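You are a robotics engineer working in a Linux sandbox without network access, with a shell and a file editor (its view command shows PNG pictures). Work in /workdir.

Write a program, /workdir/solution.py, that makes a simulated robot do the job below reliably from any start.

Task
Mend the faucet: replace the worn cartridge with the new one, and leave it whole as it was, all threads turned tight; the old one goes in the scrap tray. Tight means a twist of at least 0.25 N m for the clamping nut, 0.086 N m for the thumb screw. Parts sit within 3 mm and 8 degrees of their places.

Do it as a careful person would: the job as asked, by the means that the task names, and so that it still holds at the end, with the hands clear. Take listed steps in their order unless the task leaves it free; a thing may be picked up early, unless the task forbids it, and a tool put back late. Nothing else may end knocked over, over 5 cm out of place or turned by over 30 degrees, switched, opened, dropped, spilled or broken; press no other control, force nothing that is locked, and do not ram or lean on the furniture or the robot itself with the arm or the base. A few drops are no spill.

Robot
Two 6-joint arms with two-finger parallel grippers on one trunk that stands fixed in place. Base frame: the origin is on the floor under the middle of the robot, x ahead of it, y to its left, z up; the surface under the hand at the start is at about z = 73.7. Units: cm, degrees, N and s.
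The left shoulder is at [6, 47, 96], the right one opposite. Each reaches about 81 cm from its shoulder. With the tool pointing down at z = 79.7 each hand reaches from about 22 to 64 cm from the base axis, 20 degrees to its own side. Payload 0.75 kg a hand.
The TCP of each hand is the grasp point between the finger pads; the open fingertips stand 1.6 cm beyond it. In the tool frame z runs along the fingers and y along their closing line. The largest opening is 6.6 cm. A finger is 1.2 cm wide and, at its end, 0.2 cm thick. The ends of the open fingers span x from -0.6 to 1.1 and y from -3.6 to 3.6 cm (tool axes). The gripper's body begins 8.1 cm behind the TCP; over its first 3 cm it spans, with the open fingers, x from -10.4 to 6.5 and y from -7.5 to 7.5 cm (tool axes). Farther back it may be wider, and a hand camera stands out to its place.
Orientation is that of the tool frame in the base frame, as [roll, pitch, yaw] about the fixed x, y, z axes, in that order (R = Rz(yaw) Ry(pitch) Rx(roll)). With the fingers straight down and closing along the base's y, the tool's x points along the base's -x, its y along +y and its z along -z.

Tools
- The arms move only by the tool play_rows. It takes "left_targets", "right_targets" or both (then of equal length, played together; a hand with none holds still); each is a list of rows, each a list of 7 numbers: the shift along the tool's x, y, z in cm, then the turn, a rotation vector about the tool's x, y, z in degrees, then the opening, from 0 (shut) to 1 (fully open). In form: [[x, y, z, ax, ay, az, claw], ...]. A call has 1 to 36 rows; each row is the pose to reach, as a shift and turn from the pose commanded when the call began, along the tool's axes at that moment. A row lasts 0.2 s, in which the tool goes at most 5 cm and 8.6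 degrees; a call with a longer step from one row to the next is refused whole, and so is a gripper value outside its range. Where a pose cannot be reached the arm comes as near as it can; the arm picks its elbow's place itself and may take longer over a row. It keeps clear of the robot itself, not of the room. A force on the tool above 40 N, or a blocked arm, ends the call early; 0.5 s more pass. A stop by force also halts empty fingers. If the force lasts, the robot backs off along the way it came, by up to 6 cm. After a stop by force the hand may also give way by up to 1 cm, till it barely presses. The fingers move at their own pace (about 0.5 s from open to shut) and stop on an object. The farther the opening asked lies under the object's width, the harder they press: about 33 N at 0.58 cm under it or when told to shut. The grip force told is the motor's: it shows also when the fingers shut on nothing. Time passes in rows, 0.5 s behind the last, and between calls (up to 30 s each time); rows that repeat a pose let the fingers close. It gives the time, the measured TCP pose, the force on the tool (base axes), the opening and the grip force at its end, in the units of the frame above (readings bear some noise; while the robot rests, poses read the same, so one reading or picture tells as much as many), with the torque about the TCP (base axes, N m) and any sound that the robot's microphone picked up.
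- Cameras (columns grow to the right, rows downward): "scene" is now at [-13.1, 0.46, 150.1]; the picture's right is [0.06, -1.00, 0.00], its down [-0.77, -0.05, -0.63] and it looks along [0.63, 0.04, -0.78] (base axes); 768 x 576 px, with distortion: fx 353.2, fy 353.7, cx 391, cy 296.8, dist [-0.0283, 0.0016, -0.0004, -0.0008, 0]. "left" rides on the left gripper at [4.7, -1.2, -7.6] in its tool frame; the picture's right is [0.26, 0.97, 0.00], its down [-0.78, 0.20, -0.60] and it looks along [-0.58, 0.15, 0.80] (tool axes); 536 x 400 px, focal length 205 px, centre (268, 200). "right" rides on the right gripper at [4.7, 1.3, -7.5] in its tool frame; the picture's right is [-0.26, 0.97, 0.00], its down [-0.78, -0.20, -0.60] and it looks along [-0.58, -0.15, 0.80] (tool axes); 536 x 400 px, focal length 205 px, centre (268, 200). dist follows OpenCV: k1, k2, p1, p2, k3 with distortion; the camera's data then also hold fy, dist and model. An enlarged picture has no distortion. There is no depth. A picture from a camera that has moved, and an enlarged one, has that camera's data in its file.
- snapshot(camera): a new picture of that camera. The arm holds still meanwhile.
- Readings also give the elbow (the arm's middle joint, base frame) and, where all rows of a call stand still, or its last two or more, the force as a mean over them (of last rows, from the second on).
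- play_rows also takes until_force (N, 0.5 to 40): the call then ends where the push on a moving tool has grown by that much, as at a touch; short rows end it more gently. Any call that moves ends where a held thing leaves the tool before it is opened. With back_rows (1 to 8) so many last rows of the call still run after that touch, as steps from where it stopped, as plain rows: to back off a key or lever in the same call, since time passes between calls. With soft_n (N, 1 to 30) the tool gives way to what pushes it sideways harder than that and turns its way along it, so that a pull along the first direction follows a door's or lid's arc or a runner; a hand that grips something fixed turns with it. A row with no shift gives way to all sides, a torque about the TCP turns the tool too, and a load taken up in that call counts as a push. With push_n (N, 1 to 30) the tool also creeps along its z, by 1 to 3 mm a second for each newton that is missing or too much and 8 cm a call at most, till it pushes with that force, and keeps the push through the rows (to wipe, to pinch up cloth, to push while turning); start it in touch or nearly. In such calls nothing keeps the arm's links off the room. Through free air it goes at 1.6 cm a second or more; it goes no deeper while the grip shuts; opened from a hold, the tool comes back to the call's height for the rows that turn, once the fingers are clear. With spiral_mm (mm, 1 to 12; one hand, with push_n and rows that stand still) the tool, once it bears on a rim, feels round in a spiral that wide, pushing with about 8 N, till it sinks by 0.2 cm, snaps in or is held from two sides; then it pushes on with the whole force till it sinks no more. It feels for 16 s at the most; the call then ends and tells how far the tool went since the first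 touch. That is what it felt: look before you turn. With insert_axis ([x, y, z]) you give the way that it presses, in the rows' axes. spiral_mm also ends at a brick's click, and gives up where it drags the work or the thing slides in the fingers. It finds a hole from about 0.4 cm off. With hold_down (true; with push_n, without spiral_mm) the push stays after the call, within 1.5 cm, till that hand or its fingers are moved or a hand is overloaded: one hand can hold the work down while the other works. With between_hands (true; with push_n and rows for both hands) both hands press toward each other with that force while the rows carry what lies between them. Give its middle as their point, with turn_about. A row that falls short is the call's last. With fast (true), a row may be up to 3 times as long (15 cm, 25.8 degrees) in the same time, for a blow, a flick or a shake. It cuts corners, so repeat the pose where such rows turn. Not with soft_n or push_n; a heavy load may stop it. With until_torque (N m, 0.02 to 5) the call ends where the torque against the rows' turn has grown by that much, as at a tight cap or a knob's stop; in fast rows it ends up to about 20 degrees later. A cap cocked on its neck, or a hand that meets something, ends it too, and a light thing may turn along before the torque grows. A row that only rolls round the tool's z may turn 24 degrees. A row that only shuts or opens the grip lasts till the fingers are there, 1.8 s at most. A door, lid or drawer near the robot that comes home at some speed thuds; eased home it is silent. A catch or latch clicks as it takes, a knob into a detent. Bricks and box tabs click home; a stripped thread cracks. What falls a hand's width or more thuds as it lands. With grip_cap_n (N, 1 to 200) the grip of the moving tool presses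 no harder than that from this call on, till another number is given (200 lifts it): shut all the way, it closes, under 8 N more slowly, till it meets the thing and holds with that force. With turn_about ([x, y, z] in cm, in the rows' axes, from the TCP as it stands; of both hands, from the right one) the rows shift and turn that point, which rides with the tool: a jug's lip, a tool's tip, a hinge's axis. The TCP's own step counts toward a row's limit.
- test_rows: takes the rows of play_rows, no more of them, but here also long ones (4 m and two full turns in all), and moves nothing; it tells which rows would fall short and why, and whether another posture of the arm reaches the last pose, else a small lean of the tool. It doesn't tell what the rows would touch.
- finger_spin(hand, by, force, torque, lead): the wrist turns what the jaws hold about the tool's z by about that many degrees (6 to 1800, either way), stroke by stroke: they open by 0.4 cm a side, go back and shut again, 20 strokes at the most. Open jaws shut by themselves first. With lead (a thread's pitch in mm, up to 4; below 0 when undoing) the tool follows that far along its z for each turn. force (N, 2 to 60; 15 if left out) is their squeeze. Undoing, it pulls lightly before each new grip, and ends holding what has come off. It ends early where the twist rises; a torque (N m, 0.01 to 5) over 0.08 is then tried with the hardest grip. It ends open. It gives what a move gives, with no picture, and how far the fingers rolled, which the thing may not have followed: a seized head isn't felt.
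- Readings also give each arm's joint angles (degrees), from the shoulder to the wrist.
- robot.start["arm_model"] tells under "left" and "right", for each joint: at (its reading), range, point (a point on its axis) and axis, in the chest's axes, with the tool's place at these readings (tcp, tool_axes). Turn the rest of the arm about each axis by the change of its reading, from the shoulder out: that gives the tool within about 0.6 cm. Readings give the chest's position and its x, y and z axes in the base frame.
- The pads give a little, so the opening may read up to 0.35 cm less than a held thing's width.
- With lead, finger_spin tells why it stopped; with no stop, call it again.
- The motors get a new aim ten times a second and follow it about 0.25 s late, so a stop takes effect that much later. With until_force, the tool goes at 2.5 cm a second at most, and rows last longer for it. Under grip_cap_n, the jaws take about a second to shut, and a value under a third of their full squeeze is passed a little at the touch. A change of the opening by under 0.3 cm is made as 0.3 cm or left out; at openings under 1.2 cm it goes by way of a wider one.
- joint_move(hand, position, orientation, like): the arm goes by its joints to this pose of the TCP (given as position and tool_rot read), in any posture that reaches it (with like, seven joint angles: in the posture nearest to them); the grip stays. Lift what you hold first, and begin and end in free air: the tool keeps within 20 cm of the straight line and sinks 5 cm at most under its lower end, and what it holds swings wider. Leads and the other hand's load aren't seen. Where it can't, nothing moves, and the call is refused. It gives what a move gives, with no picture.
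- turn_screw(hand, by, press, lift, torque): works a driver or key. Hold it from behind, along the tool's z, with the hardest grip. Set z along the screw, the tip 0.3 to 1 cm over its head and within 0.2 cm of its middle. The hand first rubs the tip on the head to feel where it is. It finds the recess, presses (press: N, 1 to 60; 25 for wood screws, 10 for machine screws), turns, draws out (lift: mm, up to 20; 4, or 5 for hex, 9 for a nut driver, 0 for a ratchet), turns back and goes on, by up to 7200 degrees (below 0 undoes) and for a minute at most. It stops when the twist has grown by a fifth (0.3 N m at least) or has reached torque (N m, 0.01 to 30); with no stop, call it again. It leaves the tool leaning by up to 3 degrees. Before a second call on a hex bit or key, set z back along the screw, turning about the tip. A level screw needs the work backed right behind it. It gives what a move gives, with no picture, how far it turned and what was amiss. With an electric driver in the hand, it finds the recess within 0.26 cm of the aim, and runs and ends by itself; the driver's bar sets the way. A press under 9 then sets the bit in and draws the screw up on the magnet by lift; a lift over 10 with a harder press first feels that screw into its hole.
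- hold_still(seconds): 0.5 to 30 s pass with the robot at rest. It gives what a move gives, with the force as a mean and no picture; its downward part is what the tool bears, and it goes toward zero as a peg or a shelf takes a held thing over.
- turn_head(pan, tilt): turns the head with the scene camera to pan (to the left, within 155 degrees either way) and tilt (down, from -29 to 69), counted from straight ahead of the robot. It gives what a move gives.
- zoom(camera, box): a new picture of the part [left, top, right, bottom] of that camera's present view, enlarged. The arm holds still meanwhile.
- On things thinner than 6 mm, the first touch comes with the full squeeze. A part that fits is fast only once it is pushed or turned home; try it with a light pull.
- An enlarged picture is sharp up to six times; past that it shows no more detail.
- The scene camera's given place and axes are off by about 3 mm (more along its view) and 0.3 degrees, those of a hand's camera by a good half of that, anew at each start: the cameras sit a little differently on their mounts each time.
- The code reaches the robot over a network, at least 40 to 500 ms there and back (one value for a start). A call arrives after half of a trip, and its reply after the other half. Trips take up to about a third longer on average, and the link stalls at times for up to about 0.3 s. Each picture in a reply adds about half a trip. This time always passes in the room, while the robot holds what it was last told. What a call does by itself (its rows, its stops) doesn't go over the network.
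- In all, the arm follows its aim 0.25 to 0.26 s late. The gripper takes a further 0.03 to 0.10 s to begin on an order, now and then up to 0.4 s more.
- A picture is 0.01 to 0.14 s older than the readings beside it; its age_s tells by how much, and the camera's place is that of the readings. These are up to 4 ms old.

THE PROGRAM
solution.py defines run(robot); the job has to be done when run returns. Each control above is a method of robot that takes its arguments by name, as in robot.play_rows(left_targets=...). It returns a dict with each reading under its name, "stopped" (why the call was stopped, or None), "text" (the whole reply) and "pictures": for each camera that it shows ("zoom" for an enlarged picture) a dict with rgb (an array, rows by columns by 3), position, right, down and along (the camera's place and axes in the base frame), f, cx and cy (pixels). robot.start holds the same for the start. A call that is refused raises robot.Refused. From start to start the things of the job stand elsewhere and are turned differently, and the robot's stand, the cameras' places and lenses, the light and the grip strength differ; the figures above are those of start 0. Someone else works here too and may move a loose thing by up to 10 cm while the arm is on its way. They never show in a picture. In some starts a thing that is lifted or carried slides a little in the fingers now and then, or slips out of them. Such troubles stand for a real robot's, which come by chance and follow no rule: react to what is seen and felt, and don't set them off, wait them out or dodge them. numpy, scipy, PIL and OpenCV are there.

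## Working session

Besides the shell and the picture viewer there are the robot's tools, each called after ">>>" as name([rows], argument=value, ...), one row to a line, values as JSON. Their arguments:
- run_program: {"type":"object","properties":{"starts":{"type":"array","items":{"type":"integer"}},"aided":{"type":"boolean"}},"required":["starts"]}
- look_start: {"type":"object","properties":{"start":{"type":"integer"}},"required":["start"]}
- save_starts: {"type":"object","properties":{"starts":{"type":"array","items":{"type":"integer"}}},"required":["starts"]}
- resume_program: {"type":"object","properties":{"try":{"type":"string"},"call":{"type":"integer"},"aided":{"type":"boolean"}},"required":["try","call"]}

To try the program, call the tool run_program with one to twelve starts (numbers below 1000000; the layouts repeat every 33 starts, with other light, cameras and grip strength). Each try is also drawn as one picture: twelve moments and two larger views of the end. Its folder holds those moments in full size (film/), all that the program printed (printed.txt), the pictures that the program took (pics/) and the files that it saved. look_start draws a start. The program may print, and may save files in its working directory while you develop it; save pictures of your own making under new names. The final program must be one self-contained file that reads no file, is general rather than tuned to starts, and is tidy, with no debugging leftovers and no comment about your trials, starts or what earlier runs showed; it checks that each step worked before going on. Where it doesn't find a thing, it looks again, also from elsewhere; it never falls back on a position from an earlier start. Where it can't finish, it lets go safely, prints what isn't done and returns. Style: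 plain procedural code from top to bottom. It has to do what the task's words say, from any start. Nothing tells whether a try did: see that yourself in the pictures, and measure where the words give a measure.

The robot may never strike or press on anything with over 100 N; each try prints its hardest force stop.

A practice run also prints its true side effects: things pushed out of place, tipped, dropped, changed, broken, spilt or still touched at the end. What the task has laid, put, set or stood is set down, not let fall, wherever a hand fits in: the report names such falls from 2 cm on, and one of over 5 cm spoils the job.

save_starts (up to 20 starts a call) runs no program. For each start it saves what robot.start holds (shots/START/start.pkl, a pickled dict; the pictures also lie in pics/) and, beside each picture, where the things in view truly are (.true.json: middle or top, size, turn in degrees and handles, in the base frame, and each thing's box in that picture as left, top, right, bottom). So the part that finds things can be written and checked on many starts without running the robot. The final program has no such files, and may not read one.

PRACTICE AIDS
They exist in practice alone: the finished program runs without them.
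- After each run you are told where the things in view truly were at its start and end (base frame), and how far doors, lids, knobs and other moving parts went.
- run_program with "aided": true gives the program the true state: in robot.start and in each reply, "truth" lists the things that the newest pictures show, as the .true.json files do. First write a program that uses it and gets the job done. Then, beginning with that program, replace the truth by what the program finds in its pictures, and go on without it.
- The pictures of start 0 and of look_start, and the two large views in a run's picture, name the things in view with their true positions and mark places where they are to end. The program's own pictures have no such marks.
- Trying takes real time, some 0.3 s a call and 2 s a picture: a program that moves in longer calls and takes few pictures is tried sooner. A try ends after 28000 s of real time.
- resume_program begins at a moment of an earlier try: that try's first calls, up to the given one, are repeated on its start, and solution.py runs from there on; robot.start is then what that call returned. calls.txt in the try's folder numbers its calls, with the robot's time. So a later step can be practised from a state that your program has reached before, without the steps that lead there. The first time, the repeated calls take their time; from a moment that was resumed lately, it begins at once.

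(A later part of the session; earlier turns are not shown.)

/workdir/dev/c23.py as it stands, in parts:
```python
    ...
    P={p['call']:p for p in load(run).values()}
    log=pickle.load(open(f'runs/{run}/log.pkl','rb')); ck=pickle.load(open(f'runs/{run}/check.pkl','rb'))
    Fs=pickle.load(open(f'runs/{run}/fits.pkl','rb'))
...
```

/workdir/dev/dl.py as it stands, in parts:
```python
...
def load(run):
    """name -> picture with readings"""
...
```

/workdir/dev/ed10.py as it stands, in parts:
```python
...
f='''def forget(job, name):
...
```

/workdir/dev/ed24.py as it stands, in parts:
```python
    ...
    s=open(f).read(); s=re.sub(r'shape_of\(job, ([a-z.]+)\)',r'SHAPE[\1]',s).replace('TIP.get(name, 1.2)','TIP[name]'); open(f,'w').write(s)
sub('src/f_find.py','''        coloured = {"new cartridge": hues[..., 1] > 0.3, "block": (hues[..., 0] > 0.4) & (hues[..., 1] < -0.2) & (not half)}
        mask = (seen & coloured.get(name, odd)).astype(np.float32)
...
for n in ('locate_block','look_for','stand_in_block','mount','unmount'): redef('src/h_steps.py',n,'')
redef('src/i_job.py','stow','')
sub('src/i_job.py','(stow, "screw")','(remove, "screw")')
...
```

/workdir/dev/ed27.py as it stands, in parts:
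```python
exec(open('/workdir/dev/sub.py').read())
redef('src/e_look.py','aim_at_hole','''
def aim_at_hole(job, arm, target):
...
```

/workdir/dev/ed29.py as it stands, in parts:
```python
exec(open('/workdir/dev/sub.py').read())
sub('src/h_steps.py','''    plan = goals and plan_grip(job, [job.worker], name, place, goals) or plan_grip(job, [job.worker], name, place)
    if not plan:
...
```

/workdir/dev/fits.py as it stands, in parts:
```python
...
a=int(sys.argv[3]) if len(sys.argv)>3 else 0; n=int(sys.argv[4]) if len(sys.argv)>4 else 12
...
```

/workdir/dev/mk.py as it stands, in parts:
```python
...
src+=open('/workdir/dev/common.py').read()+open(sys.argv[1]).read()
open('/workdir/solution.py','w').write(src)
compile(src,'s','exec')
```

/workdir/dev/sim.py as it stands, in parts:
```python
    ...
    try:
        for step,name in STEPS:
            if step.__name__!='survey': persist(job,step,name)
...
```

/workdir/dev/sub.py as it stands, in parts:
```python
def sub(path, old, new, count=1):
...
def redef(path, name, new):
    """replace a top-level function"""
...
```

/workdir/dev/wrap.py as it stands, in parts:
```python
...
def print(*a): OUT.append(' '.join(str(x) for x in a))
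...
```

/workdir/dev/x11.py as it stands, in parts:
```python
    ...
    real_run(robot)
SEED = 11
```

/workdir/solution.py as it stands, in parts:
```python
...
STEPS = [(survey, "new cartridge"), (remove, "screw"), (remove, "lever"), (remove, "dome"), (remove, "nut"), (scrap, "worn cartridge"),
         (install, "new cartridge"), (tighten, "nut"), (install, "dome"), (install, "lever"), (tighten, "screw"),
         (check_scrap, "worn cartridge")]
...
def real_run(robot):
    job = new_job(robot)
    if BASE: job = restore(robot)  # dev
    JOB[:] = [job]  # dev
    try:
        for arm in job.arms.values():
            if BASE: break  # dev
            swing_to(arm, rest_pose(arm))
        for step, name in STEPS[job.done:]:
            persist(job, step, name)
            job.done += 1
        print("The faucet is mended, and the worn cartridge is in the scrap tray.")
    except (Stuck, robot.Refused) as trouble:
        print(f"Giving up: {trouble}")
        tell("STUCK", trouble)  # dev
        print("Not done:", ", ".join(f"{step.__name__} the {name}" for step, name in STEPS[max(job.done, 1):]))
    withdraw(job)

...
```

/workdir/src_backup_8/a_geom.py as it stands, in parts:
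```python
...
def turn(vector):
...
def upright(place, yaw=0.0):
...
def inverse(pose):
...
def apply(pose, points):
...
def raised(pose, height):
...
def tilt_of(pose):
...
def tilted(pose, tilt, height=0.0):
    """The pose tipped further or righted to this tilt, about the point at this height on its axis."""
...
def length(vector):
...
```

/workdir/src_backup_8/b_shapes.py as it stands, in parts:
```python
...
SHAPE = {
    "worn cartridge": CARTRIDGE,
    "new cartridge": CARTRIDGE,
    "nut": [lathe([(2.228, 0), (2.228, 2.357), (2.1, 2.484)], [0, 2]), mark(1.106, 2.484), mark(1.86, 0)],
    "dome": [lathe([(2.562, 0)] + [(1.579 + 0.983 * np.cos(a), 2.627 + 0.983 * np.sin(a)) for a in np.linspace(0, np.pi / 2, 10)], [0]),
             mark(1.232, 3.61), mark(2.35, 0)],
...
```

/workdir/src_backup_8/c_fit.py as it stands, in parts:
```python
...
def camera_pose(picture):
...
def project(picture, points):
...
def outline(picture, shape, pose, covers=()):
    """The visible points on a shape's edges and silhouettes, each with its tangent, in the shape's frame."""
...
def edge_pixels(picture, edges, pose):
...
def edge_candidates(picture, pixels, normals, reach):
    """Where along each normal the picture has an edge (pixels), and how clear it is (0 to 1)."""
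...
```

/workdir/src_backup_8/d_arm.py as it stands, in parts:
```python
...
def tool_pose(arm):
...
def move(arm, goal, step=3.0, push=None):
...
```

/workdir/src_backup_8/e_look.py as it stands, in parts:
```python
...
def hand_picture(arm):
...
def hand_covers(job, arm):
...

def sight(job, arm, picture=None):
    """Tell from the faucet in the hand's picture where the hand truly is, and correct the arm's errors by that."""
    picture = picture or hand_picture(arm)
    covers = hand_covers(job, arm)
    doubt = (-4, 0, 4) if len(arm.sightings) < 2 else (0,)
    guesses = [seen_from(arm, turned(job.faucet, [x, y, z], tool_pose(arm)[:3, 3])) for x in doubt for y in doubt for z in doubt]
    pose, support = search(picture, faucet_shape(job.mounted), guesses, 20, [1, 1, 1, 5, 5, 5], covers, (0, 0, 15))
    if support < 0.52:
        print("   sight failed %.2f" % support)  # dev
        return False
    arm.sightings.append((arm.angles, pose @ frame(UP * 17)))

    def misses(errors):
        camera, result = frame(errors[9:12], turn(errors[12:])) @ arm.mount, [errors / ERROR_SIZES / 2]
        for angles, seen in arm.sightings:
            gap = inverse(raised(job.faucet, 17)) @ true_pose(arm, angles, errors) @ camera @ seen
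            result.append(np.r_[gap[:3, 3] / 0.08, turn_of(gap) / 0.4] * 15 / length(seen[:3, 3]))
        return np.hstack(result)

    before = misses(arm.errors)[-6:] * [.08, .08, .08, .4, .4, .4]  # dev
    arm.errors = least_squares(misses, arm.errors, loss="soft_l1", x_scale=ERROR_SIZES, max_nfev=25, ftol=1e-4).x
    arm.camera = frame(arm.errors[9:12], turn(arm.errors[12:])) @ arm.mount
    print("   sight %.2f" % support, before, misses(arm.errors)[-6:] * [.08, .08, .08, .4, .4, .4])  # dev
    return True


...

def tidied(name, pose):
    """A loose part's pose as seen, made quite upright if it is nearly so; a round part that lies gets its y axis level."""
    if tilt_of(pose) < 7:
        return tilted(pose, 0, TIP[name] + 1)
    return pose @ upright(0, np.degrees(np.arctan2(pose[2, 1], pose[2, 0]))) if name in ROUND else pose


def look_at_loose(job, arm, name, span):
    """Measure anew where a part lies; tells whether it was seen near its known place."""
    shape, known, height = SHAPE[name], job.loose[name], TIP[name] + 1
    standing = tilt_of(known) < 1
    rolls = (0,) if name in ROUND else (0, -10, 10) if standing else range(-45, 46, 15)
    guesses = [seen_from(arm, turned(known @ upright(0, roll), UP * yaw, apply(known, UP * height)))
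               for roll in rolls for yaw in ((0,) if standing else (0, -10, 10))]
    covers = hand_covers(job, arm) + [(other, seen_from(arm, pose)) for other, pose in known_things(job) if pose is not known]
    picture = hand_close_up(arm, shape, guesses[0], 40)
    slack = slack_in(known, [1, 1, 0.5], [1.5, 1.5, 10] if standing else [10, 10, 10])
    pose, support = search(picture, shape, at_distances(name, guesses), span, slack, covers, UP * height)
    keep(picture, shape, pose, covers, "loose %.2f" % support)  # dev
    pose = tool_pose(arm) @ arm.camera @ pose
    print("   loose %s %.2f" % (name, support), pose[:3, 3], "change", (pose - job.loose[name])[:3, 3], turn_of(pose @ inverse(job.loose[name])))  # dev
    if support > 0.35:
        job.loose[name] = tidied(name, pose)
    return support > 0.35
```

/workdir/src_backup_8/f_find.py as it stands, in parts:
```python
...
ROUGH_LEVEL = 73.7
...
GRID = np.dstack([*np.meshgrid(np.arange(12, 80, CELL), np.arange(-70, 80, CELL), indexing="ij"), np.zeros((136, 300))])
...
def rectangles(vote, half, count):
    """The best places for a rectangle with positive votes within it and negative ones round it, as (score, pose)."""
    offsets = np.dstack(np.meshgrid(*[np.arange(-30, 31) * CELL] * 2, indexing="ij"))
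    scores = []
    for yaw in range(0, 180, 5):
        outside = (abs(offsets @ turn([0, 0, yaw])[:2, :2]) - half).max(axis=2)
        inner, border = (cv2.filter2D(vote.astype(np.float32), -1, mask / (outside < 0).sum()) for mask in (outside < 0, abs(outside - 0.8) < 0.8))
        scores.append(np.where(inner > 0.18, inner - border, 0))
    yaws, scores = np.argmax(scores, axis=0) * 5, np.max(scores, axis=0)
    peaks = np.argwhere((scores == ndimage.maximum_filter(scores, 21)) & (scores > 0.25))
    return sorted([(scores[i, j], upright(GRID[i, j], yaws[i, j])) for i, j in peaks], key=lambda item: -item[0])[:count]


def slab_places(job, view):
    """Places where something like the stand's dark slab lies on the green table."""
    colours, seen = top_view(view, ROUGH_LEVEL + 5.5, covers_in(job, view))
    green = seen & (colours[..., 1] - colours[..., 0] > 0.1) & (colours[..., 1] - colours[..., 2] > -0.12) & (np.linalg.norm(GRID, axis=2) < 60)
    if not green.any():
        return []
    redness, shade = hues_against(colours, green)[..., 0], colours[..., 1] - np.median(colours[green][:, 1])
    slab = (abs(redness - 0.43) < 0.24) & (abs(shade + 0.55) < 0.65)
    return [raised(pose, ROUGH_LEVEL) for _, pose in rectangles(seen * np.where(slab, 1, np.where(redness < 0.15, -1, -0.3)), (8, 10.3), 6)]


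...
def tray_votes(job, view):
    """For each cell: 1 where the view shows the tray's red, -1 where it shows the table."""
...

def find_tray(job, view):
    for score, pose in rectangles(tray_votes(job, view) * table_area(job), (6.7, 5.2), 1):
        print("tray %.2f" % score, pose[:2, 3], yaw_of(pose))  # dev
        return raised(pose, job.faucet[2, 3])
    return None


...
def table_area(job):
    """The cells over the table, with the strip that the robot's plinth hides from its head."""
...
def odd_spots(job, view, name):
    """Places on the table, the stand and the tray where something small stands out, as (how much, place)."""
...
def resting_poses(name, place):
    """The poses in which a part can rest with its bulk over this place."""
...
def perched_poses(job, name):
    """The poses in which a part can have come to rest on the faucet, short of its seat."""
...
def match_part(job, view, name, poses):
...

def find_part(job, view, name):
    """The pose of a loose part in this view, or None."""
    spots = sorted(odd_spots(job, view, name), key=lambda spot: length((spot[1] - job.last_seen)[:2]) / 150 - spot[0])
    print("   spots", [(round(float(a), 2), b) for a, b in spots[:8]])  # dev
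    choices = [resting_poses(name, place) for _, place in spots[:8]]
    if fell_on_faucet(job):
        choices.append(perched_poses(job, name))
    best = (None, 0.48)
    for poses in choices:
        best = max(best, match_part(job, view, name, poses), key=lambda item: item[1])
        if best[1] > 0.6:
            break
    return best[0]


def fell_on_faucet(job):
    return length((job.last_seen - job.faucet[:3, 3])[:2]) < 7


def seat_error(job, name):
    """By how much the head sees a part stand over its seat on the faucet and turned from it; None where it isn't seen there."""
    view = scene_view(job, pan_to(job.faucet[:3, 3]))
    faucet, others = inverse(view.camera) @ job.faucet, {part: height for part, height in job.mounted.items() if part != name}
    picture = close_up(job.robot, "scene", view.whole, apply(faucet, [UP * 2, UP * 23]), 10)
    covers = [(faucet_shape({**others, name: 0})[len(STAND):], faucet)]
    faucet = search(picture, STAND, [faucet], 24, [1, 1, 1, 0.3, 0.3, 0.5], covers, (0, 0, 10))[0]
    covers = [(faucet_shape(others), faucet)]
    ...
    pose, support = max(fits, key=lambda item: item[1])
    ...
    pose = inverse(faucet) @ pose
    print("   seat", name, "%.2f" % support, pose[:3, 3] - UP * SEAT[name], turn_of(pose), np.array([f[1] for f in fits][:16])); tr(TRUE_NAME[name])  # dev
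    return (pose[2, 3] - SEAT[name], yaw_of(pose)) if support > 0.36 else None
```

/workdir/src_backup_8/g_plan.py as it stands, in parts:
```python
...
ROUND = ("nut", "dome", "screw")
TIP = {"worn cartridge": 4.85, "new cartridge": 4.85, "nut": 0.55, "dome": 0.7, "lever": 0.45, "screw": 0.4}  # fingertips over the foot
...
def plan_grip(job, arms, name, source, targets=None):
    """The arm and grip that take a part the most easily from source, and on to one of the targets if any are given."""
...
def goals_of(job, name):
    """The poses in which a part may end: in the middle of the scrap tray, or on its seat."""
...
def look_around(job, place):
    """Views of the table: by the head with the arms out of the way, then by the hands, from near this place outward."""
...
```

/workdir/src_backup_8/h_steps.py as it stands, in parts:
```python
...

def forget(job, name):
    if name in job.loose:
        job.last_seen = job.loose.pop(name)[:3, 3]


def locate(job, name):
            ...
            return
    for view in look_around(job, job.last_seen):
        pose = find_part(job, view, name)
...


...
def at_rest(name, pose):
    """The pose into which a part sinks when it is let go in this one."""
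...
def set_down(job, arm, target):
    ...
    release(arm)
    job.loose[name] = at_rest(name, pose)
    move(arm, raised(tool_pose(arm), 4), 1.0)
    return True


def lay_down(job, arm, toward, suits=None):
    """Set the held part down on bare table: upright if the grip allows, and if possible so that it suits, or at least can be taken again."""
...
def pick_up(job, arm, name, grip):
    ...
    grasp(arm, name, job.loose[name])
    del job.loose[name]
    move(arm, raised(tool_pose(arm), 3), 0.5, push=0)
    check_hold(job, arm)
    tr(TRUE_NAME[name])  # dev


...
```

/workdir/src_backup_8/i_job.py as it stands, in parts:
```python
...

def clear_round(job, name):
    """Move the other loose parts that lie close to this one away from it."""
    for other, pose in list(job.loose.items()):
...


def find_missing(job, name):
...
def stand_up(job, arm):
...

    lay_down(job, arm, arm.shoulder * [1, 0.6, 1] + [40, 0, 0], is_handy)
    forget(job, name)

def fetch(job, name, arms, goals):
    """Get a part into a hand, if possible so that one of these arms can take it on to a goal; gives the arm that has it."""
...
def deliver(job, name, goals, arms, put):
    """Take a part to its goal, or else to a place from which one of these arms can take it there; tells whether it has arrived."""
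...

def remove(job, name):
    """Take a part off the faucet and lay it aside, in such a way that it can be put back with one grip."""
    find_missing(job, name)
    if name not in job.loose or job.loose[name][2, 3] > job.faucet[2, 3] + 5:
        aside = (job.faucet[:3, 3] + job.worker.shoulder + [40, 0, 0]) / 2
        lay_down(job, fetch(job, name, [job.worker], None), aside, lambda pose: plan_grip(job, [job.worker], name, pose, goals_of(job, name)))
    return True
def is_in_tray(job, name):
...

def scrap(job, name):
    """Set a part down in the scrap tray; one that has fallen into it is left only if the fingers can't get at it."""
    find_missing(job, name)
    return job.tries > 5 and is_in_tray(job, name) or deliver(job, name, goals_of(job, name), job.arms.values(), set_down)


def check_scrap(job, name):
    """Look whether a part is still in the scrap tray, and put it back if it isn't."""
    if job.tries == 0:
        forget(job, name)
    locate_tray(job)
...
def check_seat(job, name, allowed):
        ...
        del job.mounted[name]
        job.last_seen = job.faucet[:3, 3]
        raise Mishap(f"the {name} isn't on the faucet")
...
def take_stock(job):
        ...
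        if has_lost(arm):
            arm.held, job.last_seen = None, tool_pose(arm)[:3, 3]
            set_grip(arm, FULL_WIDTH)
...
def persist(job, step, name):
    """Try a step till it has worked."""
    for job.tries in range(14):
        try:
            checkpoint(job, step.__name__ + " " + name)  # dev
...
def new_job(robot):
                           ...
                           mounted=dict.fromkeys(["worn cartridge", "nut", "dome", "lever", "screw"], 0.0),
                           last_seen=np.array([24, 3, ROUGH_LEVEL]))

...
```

```bash
cd /workdir && cat dev/common.py; cat dev/fits.py; cat dev/all.py
```

```text
TRUE_NAME = {'block': 'drilled block', 'screw': 'thumb screw', 'lever': 'faucet lever', 'dome': 'dome shroud', 'nut': 'clamping nut', 'worn cartridge': 'worn cartridge', 'new cartridge': 'new cartridge'}
def true_faucet():
    d = TRUTH['dome shroud']
    return upright([*d['centre'][:2], d['foot_top_z'][0] - 13.4], d['yaw'] + 90)
def true_loose(n):
    d = TRUTH[n]
    return upright([*d['centre'][:2], d['foot_top_z'][0]], d['yaw'] + 90)
"""python3 dev/fits.py run [filter] [first] [count] -> tmp/a.png"""
exec(open('/workdir/dev/all.py').read())
run=sys.argv[1]; P={p['call']:p for p in load(run).values()}; ims=[]
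import re
Fs=[f for f in pickle.load(open(f'/workdir/runs/{run}/fits.pkl','rb')) if re.search(sys.argv[2] if len(sys.argv)>2 else '','%d %s'%f[:2])]
a=int(sys.argv[3]) if len(sys.argv)>3 else 0; n=int(sys.argv[4]) if len(sys.argv)>4 else 12
for c,tag,U,pose in Fs[a:][:n]:
    c=max(k for k in P if k<=c)
    im=cv2.convertScaleAbs(cv2.imread(P[c]['file']),alpha=1.3); im=cv2.resize(im,None,fx=2,fy=2)
    for u in U: cv2.circle(im,tuple(int(round(x*16)) for x in (u*2-.5)),22,(0,255,0),-1,cv2.LINE_AA,4)
    cv2.putText(im,'%d %s'%(c,tag),(5,40),0,1.4,(0,255,255),3); ims.append(im)
print(len(Fs)); sheet(ims,'/workdir/tmp/a.png',min(4,len(ims)),440 if len(ims)>3 else 600)
import glob,sys
sys.path.insert(0,'/workdir/dev')
TRACE=[]
for f in sorted(glob.glob('/workdir/src/*.py')): exec(compile(open(f).read(),f,'exec'))
from dl import load,rgb
from truth import truth,start
import pickle,time,os
from mont import mont
def draw(p,items,scale=2,gain=1.3):
    im=cv2.resize(cv2.convertScaleAbs(p['rgb'][:,:,::-1],alpha=gain),None,fx=scale,fy=scale,interpolation=cv2.INTER_CUBIC)
    for shape,pose,covers,col in items:
        e=outline(p,shape,pose,covers)
        for u in project(p,apply(pose,e[:,:3])): cv2.circle(im,tuple(int(round(x*16)) for x in (u*scale-.5)),14,col,-1,cv2.LINE_AA,4)
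    return im
def sheet(ims,out,cols=3,width=640):
    ims=[cv2.resize(i,(width,int(width*.75)),interpolation=cv2.INTER_AREA) for i in ims]
    while len(ims)%cols: ims.append(ims[0]*0)
    cv2.imwrite(out,np.vstack([np.hstack(ims[i:i+cols]) for i in range(0,len(ims),cols)]))
def label(im,t): cv2.putText(im,t,(5,22),0,.7,(0,255,255),2); return im
def readpose(r,h): return frame(r[h+'_position'],Rotation.from_euler('xyz',r[h+'_tool_rot'],degrees=True).as_matrix())
```

```bash
cd /workdir && for r in 054_start56 054_start54 054_start53; do echo "#### $r"; grep -n -E "^located|MISHAP|DROP|STUCK|true" runs/$r/dev.txt | grep -A1 -E "located|MISHAP|DROP|STUCK" | grep -v "^--" | cut -c1-150 | head -48; done
```

```text
#### 054_start56
7:located new cartridge [34.33 12.8  72.89] tilt 1.1841901623450133
8:     true new cartridge [34.2, 12.5, 76.5] -94.0 0 [73.2, 79.8]
66:DROP dome [39. 26. 91.] -> [39.1, 26.3, 88.6] 0
68:     true dome shroud [38.9, 26.3, 93.4] -80.0 0 [91.6, 95.2]
74:[114] MISHAP the dome finds no footing there
80:     true dome shroud [43.6, 58.9, 75.0] -59.0 0 [73.2, 76.7]
125:DROP worn cartridge [30.  4. 85.] -> [31.0, 4.1, 76.5] 0
127:[199] MISHAP the worn cartridge slipped out of the fingers
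131:located worn cartridge [30.97  4.35 73.18] tilt 1.30628512824736
132:     true worn cartridge [31.0, 4.1, 76.5] -177.0 0 [73.2, 79.8]
157:DROP new cartridge [39. 26. 94.] -> [39.0, 26.5, 89.9] 4
159:[257] MISHAP the arm met something on its way
171:     true new cartridge [39.1, 26.1, 89.5] -83.0 5 [86.1, 93.0]
198:DROP nut [41. 27. 97.] -> [48.8, 31.3, 74.5] 180
200:[313] MISHAP the nut slipped out of the fingers
203:     true clamping nut [48.8, 31.3, 74.5] 93.0 180 [73.2, 75.8]
209:located nut [68.15 81.57 77.14] tilt 85.81134898200924
210:     true clamping nut [48.8, 31.3, 74.5] 93.0 180 [73.2, 75.8]
213:[329] MISHAP the nut is no longer where it was
218:located nut [69.62 79.58 76.39] tilt 86.33471716125814
219:     true clamping nut [48.8, 31.3, 74.5] 93.0 180 [73.2, 75.8]
221:[335] MISHAP the nut lies out of reach
226:located nut [69.75 79.9  76.62] tilt 86.56170496681108
227:     true clamping nut [48.8, 31.3, 74.5] 93.0 180 [73.2, 75.8]
229:[340] MISHAP the nut lies out of reach
234:located nut [69.49 79.64 76.43] tilt 86.35686048105588
235:     true clamping nut [48.8, 31.3, 74.5] 93.0 180 [73.2, 75.8]
237:[345] MISHAP the nut lies out of reach
242:located nut [69.71 79.87 76.65] tilt 86.56244705552568
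243:     true clamping nut [48.8, 31.3, 74.5] 93.0 180 [73.2, 75.8]
245:[350] MISHAP the nut lies out of reach
250:located nut [69.53 79.68 76.38] tilt 86.36055204386828
251:     true clamping nut [48.8, 31.3, 74.5] 93.0 180 [73.2, 75.8]
253:[355] MISHAP the nut lies out of reach
258:located nut [69.51 79.66 76.39] tilt 86.37246775501445
259:     true clamping nut [48.8, 31.3, 74.5] 93.0 180 [73.2, 75.8]
261:[360] MISHAP the nut lies out of reach
266:located nut [69.54 79.69 76.37] tilt 86.37256753252065
267:     true clamping nut [48.8, 31.3, 74.5] 93.0 180 [73.2, 75.8]
269:[365] MISHAP the nut lies out of reach
274:located nut [69.47 79.63 76.44] tilt 86.32892382614838
275:     true clamping nut [48.8, 31.3, 74.5] 93.0 180 [73.2, 75.8]
277:[370] MISHAP the nut lies out of reach
282:located nut [69.5  79.66 76.41] tilt 86.35361606077505
283:     true clamping nut [48.8, 31.3, 74.5] 93.0 180 [73.2, 75.8]
285:[375] MISHAP the nut lies out of reach
290:located nut [69.76 79.92 76.63] tilt 86.6057058392136
291:     true clamping nut [48.8, 31.3, 74.5] 93.0 180 [73.2, 75.8]
#### 054_start54
7:located new cartridge [25.43 -0.7  72.87] tilt 0.5814687690125224
8:     true new cartridge [25.5, -0.5, 76.6] 114.0 0 [73.3, 79.9]
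42:DROP screw [43. 13. 98.] -> [42.5, 12.3, 93.6] 17
44:[74] MISHAP the screw slipped out of the fingers
47:     true thumb screw [42.5, 12.3, 93.6] 92.0 17 [92.0, 95.1]
58:located screw [ 57.4  -19.4   73.56] tilt 86.83108870574875
59:     true thumb screw [42.5, 12.3, 93.6] 92.0 17 [92.0, 95.1]
118:DROP nut [45. 16. 97.] -> [38.2, 16.5, 81.8] 89
120:[188] MISHAP the nut slipped out of the fingers
123:     true clamping nut [38.2, 16.5, 81.8] 65.0 89 [78.6, 84.9]
132:located nut [ 58.11 -20.89  74.2 ] tilt 93.86778359424667
133:     true clamping nut [38.2, 16.5, 81.8] 65.0 89 [78.6, 84.9]
141:DROP worn cartridge [42. 12. 94.] -> [42.2, 12.3, 90.0] 1
143:     true worn cartridge [42.3, 12.5, 90.8] -88.0 5 [87.3, 94.3]
192:[297] MISHAP the nut lies out of reach
196:located nut [42.57 14.85 82.38] tilt 90.03468559724564
197:     true clamping nut [38.2, 16.5, 81.8] 65.0 89 [78.6, 84.9]
200:[304] MISHAP the nut is no longer where it was
203:     true clamping nut [38.2, 16.5, 81.8] 65.0 89 [78.6, 84.9]
214:located nut [37.45 16.82 80.91] tilt 88.62337271806852
215:     true clamping nut [38.2, 16.5, 81.8] 65.0 89 [78.6, 84.9]
229:[342] MISHAP the nut had fallen over
233:located nut [47.8  42.52 75.19] tilt 89.73138786726392
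234:     true clamping nut [47.6, 41.8, 75.5] -8.0 90 [72.5, 78.5]
247:[368] MISHAP the nut had fallen over
251:located nut [49.5  43.57 73.06] tilt 0.28564006211429366
252:     true clamping nut [49.5, 44.1, 74.5] -65.0 0 [73.3, 75.8]
318:DROP dome [47. 17. 97.] -> [56.7, 27.4, 75.0] 180
320:[497] MISHAP the dome slipped out of the fingers
323:     true dome shroud [56.7, 27.4, 75.0] -26.0 180 [73.3, 76.8]
327:[511] MISHAP the fingers didn't get hold of the dome
330:     true dome shroud [56.7, 27.4, 75.0] -26.0 180 [73.3, 76.8]
339:DROP lever [44. 30. 83.] -> [44.0, 28.0, 74.8] 0
341:[534] MISHAP the lever slipped out of the fingers
345:located lever [45.36 30.86 72.74] tilt 0.2408549127759581
346:     true faucet lever [44.0, 28.0, 74.8] -20.0 0 [73.3, 76.4]
367:[576] MISHAP the screw is no longer where it was
402:located screw [ 16.82 -37.22  73.41] tilt 96.60228634916473
403:     true thumb screw [42.3, 12.2, 93.2] 125.0 0 [91.9, 94.4]
405:[630] MISHAP the screw lies out of reach
444:located screw [38.35 -8.55 73.52] tilt 89.6746481729283
445:     true thumb screw [42.3, 12.2, 93.2] 125.0 0 [91.9, 94.4]
457:DROP worn cartridge [ 33. -18.  79.] -> [33.5, -18.7, 76.6] 0
459:[715] MISHAP the screw lies out of reach
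489:located screw [ 16.41 -10.82  74.82] tilt 90.79197811641605
490:     true thumb screw [42.3, 12.2, 93.2] 125.0 0 [91.9, 94.4]
492:[752] MISHAP the screw lies out of reach
527:located screw [ 15.8  -11.08  74.48] tilt 90.6009020741076
#### 054_start53
10:located new cartridge [54.68 12.68 73.59] tilt 1.3633565938174397
11:     true new cartridge [54.0, 12.5, 77.0] -110.0 0 [73.7, 80.3]
43:DROP screw [46. 32. 96.] -> [32.9, 41.8, 75.0] 180
45:[94] MISHAP the screw slipped out of the fingers
48:     true thumb screw [32.9, 41.8, 75.0] -180.0 180 [73.7, 76.2]
54:located screw [33.38 42.18 74.9 ] tilt 178.68203829585383
55:     true thumb screw [32.9, 41.8, 75.0] -180.0 180 [73.7, 76.2]
75:DROP dome [43. 26. 94.] -> [43.3, 25.5, 89.0] 0
77:[137] MISHAP the dome slipped out of the fingers
80:     true dome shroud [43.3, 25.5, 89.0] -90.0 0 [87.3, 90.8]
140:DROP worn cartridge [43. 25. 97.] -> [45.2, 25.5, 90.0] 71
142:[239] MISHAP the worn cartridge slipped out of the fingers
145:     true worn cartridge [45.2, 25.5, 90.0] -83.0 71 [86.9, 93.1]
235:located worn cartridge [18.37  8.07 75.29] tilt 85.92410690636439
236:     true worn cartridge [45.2, 25.5, 90.0] -83.0 71 [86.9, 93.1]
238:[350] MISHAP the worn cartridge lies out of reach
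298:located worn cartridge [37.33 -8.66 74.86] tilt 90.68055951304596
299:     true worn cartridge [45.2, 25.5, 90.0] -83.0 71 [86.9, 93.1]
305:[433] MISHAP the worn cartridge is no longer where it was
405:STUCK the worn cartridge isn't to be found
```

```bash
cd /workdir && sed -n 45,58p runs/054_start54/dev.txt | cut -c1-220; sed -n 121,132p runs/054_start54/dev.txt | cut -c1-220;  sed -n 368,402p runs/054_start54/dev.txt | cut -c1-100; sed -n 201,218p runs/054_start56/dev.txt | cut -c1-220
```

```text
== checkpoint 74 remove screw
   seat screw 0.41 [-0.02  0.1   1.02] [-2.14 -0.33  0.  ] [0.19 0.15 0.21 0.18 0.23 0.39 0.2  0.14 0.14 0.15 0.14 0.17 0.17 0.17 0.17 0.17]
     true thumb screw [42.5, 12.3, 93.6] 92.0 17 [92.0, 95.1]
   spots [(0.44, array([26.5 , 29.5 , 73.03])), (0.45, array([26.5 , 33.5 , 73.03])), (0.13, array([48.5 , 20.  , 79.16])), (0.37, array([79.5 , 44.5 , 73.03])), (0.36, array([ 35.  , -38.5 ,  73.03])), (0.22, array([79.
   match screw 0.30 [24.28 28.85 73.27]
   match screw 0.29 [25.58 34.88 73.18]
   match screw 0.20 [48.18 15.72 79.21]
   match screw 0.32 [82.2  46.07 76.07]
   match screw 0.41 [ 33.69 -40.31  72.96]
   match screw 0.33 [82.16 36.88 76.18]
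   match screw 0.41 [81.49 55.31 75.38]
   match screw 0.56 [ 57.4  -19.4   73.56]
   match screw 0.46 [42.32 11.94 93.39]
located screw [ 57.4  -19.4   73.56] tilt 86.83108870574875
== checkpoint 188 remove nut
   seat nut 0.22 [-0.02  0.04  0.66] [ 2.42 -2.9  -0.02] [0.17 0.17 0.17 0.17 0.2  0.18 0.15 0.18 0.17 0.15 0.16 0.16 0.16 0.14 0.09 0.09]
     true clamping nut [38.2, 16.5, 81.8] 65.0 89 [78.6, 84.9]
   spots [(0.5, array([40.5 , 17.  , 79.16])), (0.44, array([26.5 , 29.5 , 73.03])), (0.44, array([27.  , 33.5 , 73.03])), (0.13, array([48.5 , 20.  , 79.16])), (0.36, array([79.5 , 45.  , 73.03])), (0.22, array([79.5 , 
   match nut 0.47 [39.76 15.97 80.83]
   match nut 0.23 [26.1  30.   75.07]
   match nut 0.19 [27.93 32.81 74.34]
   match nut 0.08 [47.36 17.44 77.74]
   match nut 0.21 [82.37 42.18 75.59]
   match nut 0.38 [80.89 34.04 76.11]
   match nut 0.86 [ 58.11 -20.89  74.2 ]
located nut [ 58.11 -20.89  74.2 ] tilt 93.86778359424667
== checkpoint 576 tighten screw
   spots [(0.56, array([59.  , 28.  , 73.03])), (0.42, array([26.  , 29.5 , 73.03])), (0.43, array([
   match screw 0.37 [57.67 28.95 72.98]
   match screw 0.26 [26.01 28.56 74.24]
   match screw 0.20 [23.34 33.39 73.45]
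   match screw 0.29 [81.13 34.27 74.34]
   spots []
   spots [(0.58, array([58.5 , 27.5 , 73.03])), (0.36, array([ 55.  , -38.  ,  73.03])), (0.45, arra
   match screw 0.32 [59.17 25.07 73.8 ]
   match screw 0.27 [ 55.22 -36.85  74.76]
   match screw 0.28 [24.32 28.88 73.18]
   match screw 0.29 [24.   34.51 73.65]
   match screw 0.31 [ 41.57 -37.53  74.56]
   match screw 0.23 [49.47  2.98 78.96]
   match screw 0.33 [82.34 46.29 75.98]
   match screw 0.27 [81.06 44.69 76.37]
   spots []
   spots []
   spots []
   spots [(0.35, array([ 54.5 , -37.5 ,  73.03])), (0.29, array([ 45.5 , -38.  ,  73.03])), (0.08, a
   match screw 0.22 [ 54.63 -39.85  75.8 ]
   match screw 0.15 [ 43.84 -39.04  73.87]
   match screw 0.25 [51.11 -7.44 75.14]
   spots []
   spots [(0.33, array([ 55.  , -37.5 ,  73.03])), (0.33, array([ 17.5 , -11.5 ,  73.03])), (0.15, a
   match screw 0.01 [ 51.2  -38.01  73.2 ]
   match screw 0.32 [ 15.6  -10.38  73.45]
   match screw 0.40 [ 73.07 -38.46  74.61]
   match screw 0.23 [ 70.79 -36.21  74.61]
   spots []
   spots [(0.39, array([ 19.5 , -38.  ,  73.03])), (0.1, array([ 79.5 , -26.5 ,  73.03])), (0.1, arr
   match screw 0.55 [ 16.82 -37.22  73.41]
   match screw 0.00 [ 79.68 -23.4   72.32]
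   match screw 0.04 [ 80.9  -24.57  73.01]
located screw [ 16.82 -37.22  73.41] tilt 96.60228634916473
== checkpoint 313 tighten nut
   seat nut 0.22 [ 0.01 -0.03  1.21] [ 1.79 -2.87 -0.  ] [0.16 0.17 0.16 0.18 0.2  0.2  0.19 0.16 0.18 0.19 0.16 0.14 0.14 0.1  0.1  0.09]
     true clamping nut [48.8, 31.3, 74.5] 93.0 180 [73.2, 75.8]
   spots [(0.4, array([53.  , 79.5 , 72.94])), (0.11, array([24.  , 42.  , 72.94])), (0.06, array([73.5 , 61.5 , 72.94])), (0.14, array([68.5 , 79.5 , 72.94])), (0.05, array([73.  , 65.  , 72.94]))]
   match nut 0.26 [48.33 79.94 73.67]
   match nut 0.21 [21.91 42.15 74.48]
   match nut 0.22 [73.39 65.08 77.27]
   match nut 0.67 [68.15 81.57 77.14]
located nut [68.15 81.57 77.14] tilt 85.81134898200924
     true clamping nut [48.8, 31.3, 74.5] 93.0 180 [73.2, 75.8]
   loose nut 0.27 [69.64 80.4  76.73] change [ 1.48 -1.17 -0.41] [-3.42 -2.68 -4.9 ]
Trying again: the nut is no longer where it was
[329] MISHAP the nut is no longer where it was
== checkpoint 329 tighten nut
   spots [(0.39, array([53.  , 79.5 , 72.94])), (0.09, array([70.5 , 77.5 , 72.94])), (0.06, array([73.  , 65.  , 72.94])), (0.12, array([24.  , 42.5 , 72.94]))]
   match nut 0.18 [48.43 80.11 73.57]
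   match nut 0.72 [69.62 79.58 76.39]
located nut [69.62 79.58 76.39] tilt 86.33471716125814
```

```bash
cd /workdir && python3 dev/fits.py 054_start54 "screw 0.56|nut 0.86|screw 0.55|nut 0.47" 0 4 && cp tmp/a.png tmp/b.png && python3 dev/fits.py 054_start56 "nut 0.67|nut 0.72|nut 0.26|nut 0.21" 0 4 && python3 -c "
import cv2,numpy as np
cv2.imwrite('tmp/c.png',np.vstack([cv2.imread('tmp/b.png'),cv2.imread('tmp/a.png')]))"
```

```text
4
4
```

View /workdir/tmp/c.png

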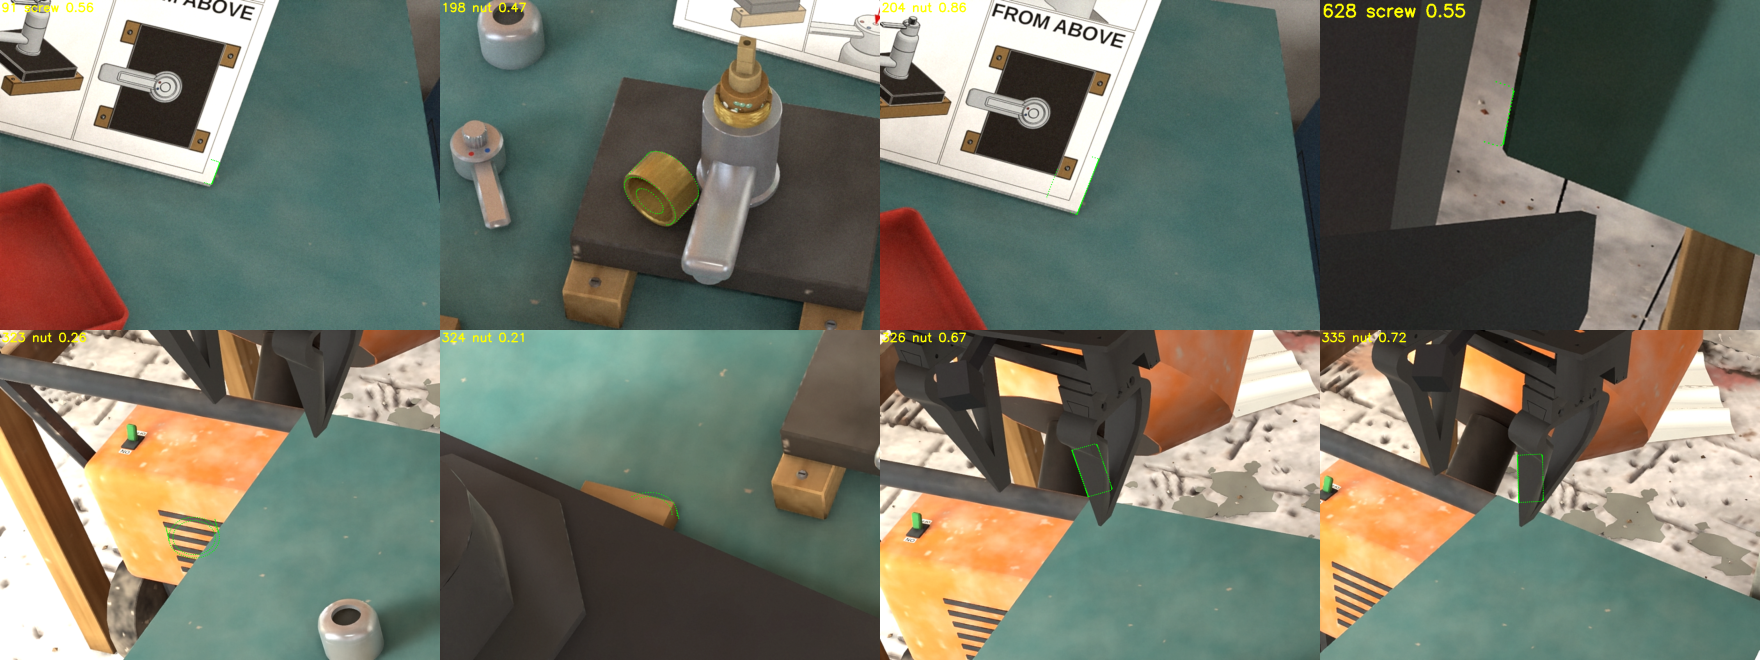

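```bash
cd /workdir && cat > dev/m4.py <<'EOF'
exec(open('/workdir/dev/all.py').read())
import re
rows=[]
for run in sorted(os.listdir('runs')):
    if not re.match(sys.argv[1],run) or not os.path.exists(f'runs/{run}/fits.pkl'): continue
    Fs=[f for f in pickle.load(open(f'runs/{run}/fits.pkl','rb')) if re.match('(new cartridge|worn cartridge|nut|dome|lever|screw) ',f[1]) and float(f[1][-4:])>0.36]
    if not Fs: continue
    P={p['call']:p for p in load(run).values()}; L=pickle.load(open(f'runs/{run}/log.pkl','rb'))
    for c,tag,U,pose in Fs:
        name=tag[:-5]; p=dict(P[max(k for k in P if k<=c)]); p['rgb']=cv2.imread(p['file'])[:,:,::-1].copy()
        TN={'screw': 'thumb screw', 'lever': 'faucet lever', 'dome': 'dome shroud', 'nut': 'clamping nut'}.get(name,name)
        t=None
        for l in L[:c]:
            for x in l[2].get('truth') or []:
                if x['name']==TN: t=x
        if t is None: continue
        e=outline(p,SHAPE[name],pose); u=project(p,apply(pose,e[:,:3]))
        if len(U)<12: continue
        e=e[KDTree(U).query(u)[0]<1.5]
        if len(e)<12: continue
        pixels,normals=edge_pixels(p,e,pose); o,cl=edge_candidates(p,pixels,normals,3); li=(cl*np.exp(-.5*o**2)).max(1)
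        w=min(li[abs(normals@turn([0,0,a])[0,:2])>0.7].sum()/((abs(normals@turn([0,0,a])[0,:2])>0.7).sum()+3) for a in range(0,180,30))
        tp=project(p,apply(inverse(camera_pose(p)),t['centre'])); d=length(tp-U.mean(0))/p['f']*pose[2,3]
        rows.append((d<3.5,name,float(tag[-4:]),w,run,c,d))
for ok in (True,False):
    print(ok)
    R=sorted([r for r in rows if r[0]==ok],key=lambda r:(r[2]+r[3])*(1 if ok else -1))
    print(len(R))
    for r in R[:22]: print('  %s %.2f %.2f %s %d %.1f'%r[1:])
EOF
python3 dev/m4.py "04[4-9]|05"
```

```text
True
161
  screw 0.42 0.20 048_start26 302 1.1
  screw 0.45 0.17 050_start4 690 3.4
  screw 0.37 0.25 054_start55 722 0.7
  screw 0.44 0.20 050_start4 612 3.4
  screw 0.42 0.22 048_start26 369 2.5
  worn cartridge 0.38 0.30 054_start53 257 1.9
  worn cartridge 0.41 0.28 054_start53 275 0.9
  worn cartridge 0.38 0.32 054_start53 279 3.5
  worn cartridge 0.37 0.35 054_start53 267 1.7
  screw 0.41 0.31 048_start26 379 2.7
  screw 0.41 0.31 046_start42 482 0.9
  screw 0.42 0.31 050_start4 747 3.4
  screw 0.43 0.30 048_start26 411 0.2
  screw 0.42 0.32 050_start4 615 0.6
  worn cartridge 0.40 0.36 054_start53 282 2.3
  screw 0.47 0.31 048_start26 402 0.1
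  screw 0.41 0.37 046_start42 467 0.9
  screw 0.50 0.31 048_start26 239 0.9
  screw 0.53 0.28 046_start42 488 0.4
  screw 0.44 0.39 046_start42 474 0.9
  screw 0.46 0.39 054_start54 92 0.3
  screw 0.56 0.31 054_start55 720 2.2
False
371
  nut 0.86 0.32 054_start54 204 41.2
  screw 0.65 0.45 054_start54 1162 207.9
  screw 0.65 0.44 054_start54 951 207.3
  screw 0.62 0.44 050_start4 650 45.7
  screw 0.63 0.41 054_start54 1092 207.9
  screw 0.59 0.45 051_start3 202 58.3
  screw 0.63 0.39 054_start54 987 204.0
  screw 0.62 0.40 054_start54 1127 201.1
  screw 0.55 0.46 054_start55 746 3.8
  worn cartridge 0.43 0.57 054_start53 302 24.2
  screw 0.55 0.45 054_start55 757 3.8
  screw 0.55 0.45 054_start55 801 3.8
  screw 0.55 0.45 054_start55 779 3.8
  screw 0.55 0.45 054_start55 812 3.8
  screw 0.55 0.45 054_start55 790 3.8
  screw 0.55 0.45 054_start55 768 3.8
  screw 0.60 0.39 050_start4 644 45.7
  screw 0.55 0.44 054_start55 735 3.8
  screw 0.61 0.35 050_start4 669 45.5
  screw 0.60 0.36 054_start54 915 206.4
  screw 0.52 0.44 054_start55 754 14.8
  screw 0.58 0.37 051_start3 177 58.3
```

```bash
cd /workdir && cat > dev/ed30.py <<'EOF'
exec(open('/workdir/dev/sub.py').read())
redef('src/e_look.py','tidied','''
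def tidied(name, pose):
    """A loose part's pose as seen, with its axis made plumb if it is nearly so; a round part that lies gets its y axis level."""
    if tilt_of(pose) < 7:
        return tilted(pose, 0, TIP[name] + 1)
    if name not in ROUND:
        return pose
    return tilted(pose, 180) if tilt_of(pose) > 168 else pose @ upright(0, np.degrees(np.arctan2(pose[2, 1], pose[2, 0])))
''')
sub('src/e_look.py','standing = tilt_of(known) < 1\n','standing = not 1 < tilt_of(known) < 179\n')
redef('src/f_find.py','find_part','''
def find_part(job, view, name):
    """The pose of a loose part in this view, or None; a match counts for less far from its last place, or where one has misled before."""
    def way_to(place):
        return length((place - job.last_seen[name])[:2])

    spots = sorted(odd_spots(job, view, name), key=lambda spot: way_to(spot[1]) / 150 - spot[0])
    print("   spots", [(round(float(a), 2), b) for a, b in spots[:8]])  # dev
    choices = [resting_poses(name, place) for _, place in spots[:8]]
    if fell_on_faucet(job, name):
        choices.append(perched_poses(job, name))
    best = (None, 0.48)
    for poses in choices:
        pose, support = match_part(job, view, name, poses)
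        doubt = max(way_to(pose[:3, 3]) - 30, 0) / 150 + 0.15 * sum(length(pose[:3, 3] - lead) < 2.5 for lead in job.leads)
        best = max(best, (pose, support - doubt), key=lambda item: item[1])
        if best[1] > 0.6:
            break
    return best[0]
''')
redef('src/f_find.py','fell_on_faucet','''
def fell_on_faucet(job, name):
    return length((job.last_seen[name] - job.faucet[:3, 3])[:2]) < 7
''')
sub('src/f_find.py','if support > 0.36 else None','if support > (0.46 if job.tries else 0.36) else None')
redef('src/h_steps.py','forget','')
sub('src/h_steps.py','if fell_on_faucet(job):','if fell_on_faucet(job, name):')
sub('src/h_steps.py','look_around(job, job.last_seen):','look_around(job, job.last_seen[name]):')
sub('src/h_steps.py','''            job.loose[name] = tidied(name, pose)
''','''            job.loose[name] = tidied(name, pose)
            job.leads.append(pose[:3, 3])
''')
sub('src/h_steps.py','    job.loose[name] = at_rest(name, pose)\n','    job.loose[name], job.last_seen[name] = at_rest(name, pose), pose[:3, 3]\n')
sub('src/h_steps.py','        forget(job, name)\n','        del job.loose[name]\n')
sub('src/h_steps.py','''    del job.loose[name]
    move(arm, raised(tool_pose(arm), 3), 0.5, push=0)''','''    del job.loose[name]
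    job.leads.clear()
    move(arm, raised(tool_pose(arm), 3), 0.5, push=0)''')
sub('src/i_job.py','''is_handy)
    forget(job, name)''','''is_handy)
    del job.loose[name]''')
sub('src/i_job.py','''            clear_round(job, name)
            forget(job, name)''','''            clear_round(job, name)
            del job.loose[name]''')
sub('src/i_job.py','''    if job.tries == 0:
        forget(job, name)''','''    if job.tries == 0:
        job.loose.pop(name, None)''')
redef('src/i_job.py','remove','''
def remove(job, name):
    """Take a part off the faucet and lay it aside, in such a way that it can be put back with one grip."""
    aside = (job.faucet[:3, 3] + job.worker.shoulder + [40, 0, 0]) / 2
    return lay_down(job, fetch(job, name, [job.worker], None), aside, lambda pose: plan_grip(job, [job.worker], name, pose, goals_of(job, name)))
''')
redef('src/i_job.py','scrap','''
def scrap(job, name):
    """Set a part down in the scrap tray; one that has fallen into it is left only if the fingers can't get at it."""
    find_missing(job, name)
    if is_in_tray(job, name) and (job.tries > 5 or len(job.leads) > 1 or not plan_grip(job, job.arms.values(), name, job.loose[name])):
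        return True
    return deliver(job, name, goals_of(job, name), job.arms.values(), set_down)
''')
sub('src/i_job.py','job.last_seen = job.faucet[:3, 3]','job.last_seen[name] = job.faucet[:3, 3]')
sub('src/i_job.py','arm.held, job.last_seen = None, tool_pose(arm)[:3, 3]','job.last_seen[arm.held], arm.held = tool_pose(arm)[:3, 3], None')
sub('src/i_job.py','last_seen=np.array([24, 3, ROUGH_LEVEL]))','last_seen=dict.fromkeys(SHAPE, np.array([24, 3, ROUGH_LEVEL])), leads=[])')
sub('src/i_job.py','''    """Try a step till it has worked."""
''','''    """Try a step till it has worked."""
    job.leads.clear()
''')
EOF
python3 dev/ed30.py && grep -n "forget\|last_seen" src/*.py | cut -c1-170; python3 - <<'EOF'
import json,glob,numpy as np
P=[]
for s in range(33):
    f=glob.glob(f'/workdir/shots/{s}/pics/*scene*.true.json')
    d=json.load(open(f[0]))
    d=d if isinstance(d,list) else d.get('things',d)
    for t in d:
        if t['name']=='new cartridge': P.append(t['centre'][:2])
P=np.array(P); print(len(P),np.sort(np.linalg.norm(P-[24,3],axis=1)).round(0), P.mean(0))
EOF
```

```text
src/f_find.py:211:        return length((place - job.last_seen[name])[:2])
src/f_find.py:229:    return length((job.last_seen[name] - job.faucet[:3, 3])[:2]) < 7
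src/h_steps.py:21:    for view in look_around(job, job.last_seen[name]):
src/h_steps.py:207:    job.loose[name], job.last_seen[name] = at_rest(name, pose), pose[:3, 3]
src/i_job.py:113:        job.last_seen[name] = job.faucet[:3, 3]
src/i_job.py:149:            job.last_seen[arm.held], arm.held = tool_pose(arm)[:3, 3], None
src/i_job.py:188:                           last_seen=dict.fromkeys(SHAPE, np.array([24, 3, ROUGH_LEVEL])), leads=[])
33 [ 3.  4.  5.  6.  7.  7.  7.  8.  9.  9. 10. 12. 12. 13. 13. 13. 14. 14.
 15. 16. 18. 19. 19. 20. 20. 21. 21. 24. 24. 24. 24. 26. 31.] [35.82121212  0.21818182]
```

```bash
cd /workdir && cat > dev/final.py <<'EOF'
import glob,sys,re
src=''.join(open(f).read() for f in sorted(glob.glob('/workdir/src/*.py')))
src=''.join(l for l in src.splitlines(True) if not l.rstrip().endswith('# dev'))
src=src.replace('in STEPS[job.done:]:','in STEPS:')
out=sys.argv[1] if len(sys.argv)>1 else '/workdir/solution.py'
compile(src,'s','exec'); open(out,'w').write(src); print(len(src.splitlines()),'lines', max(map(len,src.splitlines())))
EOF
python3 - <<'EOF'
exec(open('/workdir/dev/sub.py').read())
redef('src/f_find.py','find_tray','''
def find_tray(job, view):
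    found = rectangles(tray_votes(job, view) * table_area(job), (6.7, 5.2), 1)
    return raised(found[0], job.faucet[2, 3]) if found else None
''')
sub('src/f_find.py','''negative ones round it, as (score, pose)."""''','''negative ones round it."""''')
sub('src/f_find.py','''    return sorted([(scores[i, j], upright(GRID[i, j], yaws[i, j])) for i, j in peaks], key=lambda item: -item[0])[:count]''','''    return [upright(GRID[i, j], yaws[i, j]) for i, j in sorted(peaks, key=lambda peak: -scores[tuple(peak)])[:count]]''')
sub('src/f_find.py','for _, pose in rectangles(seen','for pose in rectangles(seen')
sub('src/e_look.py','def sight(job, arm, picture=None):','def sight(job, arm):')
sub('src/e_look.py','''    picture = picture or hand_picture(arm)
    covers = hand_covers(job, arm)
''','''    picture, covers = hand_picture(arm), hand_covers(job, arm)
''')
sub('src/e_look.py','''        return False
    arm.sightings''','''        return
    arm.sightings''')
sub('src/e_look.py','''.4, .4, .4])  # dev
    return True
''','''.4, .4, .4])  # dev
''')
EOF
python3 dev/final.py tmp/final.py; python3 -m pyflakes tmp/final.py 2>&1 | head; python3 - <<'EOF'
import ast,re
s=open('/workdir/tmp/final.py').read(); t=ast.parse(s)
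names=[n.name for n in t.body if isinstance(n,(ast.FunctionDef,ast.ClassDef))]+[x.id for n in t.body if isinstance(n,ast.Assign) for x in n.targets if isinstance(x,ast.Name)]+[a.asname or a.name for n in t.body if isinstance(n,(ast.Import,ast.ImportFrom)) for a in n.names]
used=[n.id for n in ast.walk(t) if isinstance(n,ast.Name) and isinstance(n.ctx,ast.Load)]
print('unused',[n for n in names if n not in used])
import builtins
for f in ast.walk(t):
    if isinstance(f,ast.FunctionDef):
        st={n.id for n in ast.walk(f) if isinstance(n,ast.Name) and isinstance(n.ctx,ast.Store)}|{a.arg for a in f.args.args}
        ld={n.id for n in ast.walk(f) if isinstance(n,ast.Name) and isinstance(n.ctx,ast.Load)}
        if st-ld-{'_'}: print(f.name,st-ld)
allst={n.id for n in ast.walk(t) if isinstance(n,ast.Name) and isinstance(n.ctx,ast.Store)}|{n.arg for n in ast.walk(t) if isinstance(n,ast.arg)}|set(names)|{f.name for f in ast.walk(t) if isinstance(f,ast.FunctionDef)}
print('undefined',set(used)-allst-set(dir(builtins)))
EOF
sed -i 's/SEED = 11/SEED = 12/' dev/x11.py && python3 dev/mk.py dev/x11.py
```

```text
1655 lines 159
python3.13: No module named pyflakes
unused ['run']
hand_covers {'job'}
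undefined {'mishap', 'trouble'}
```

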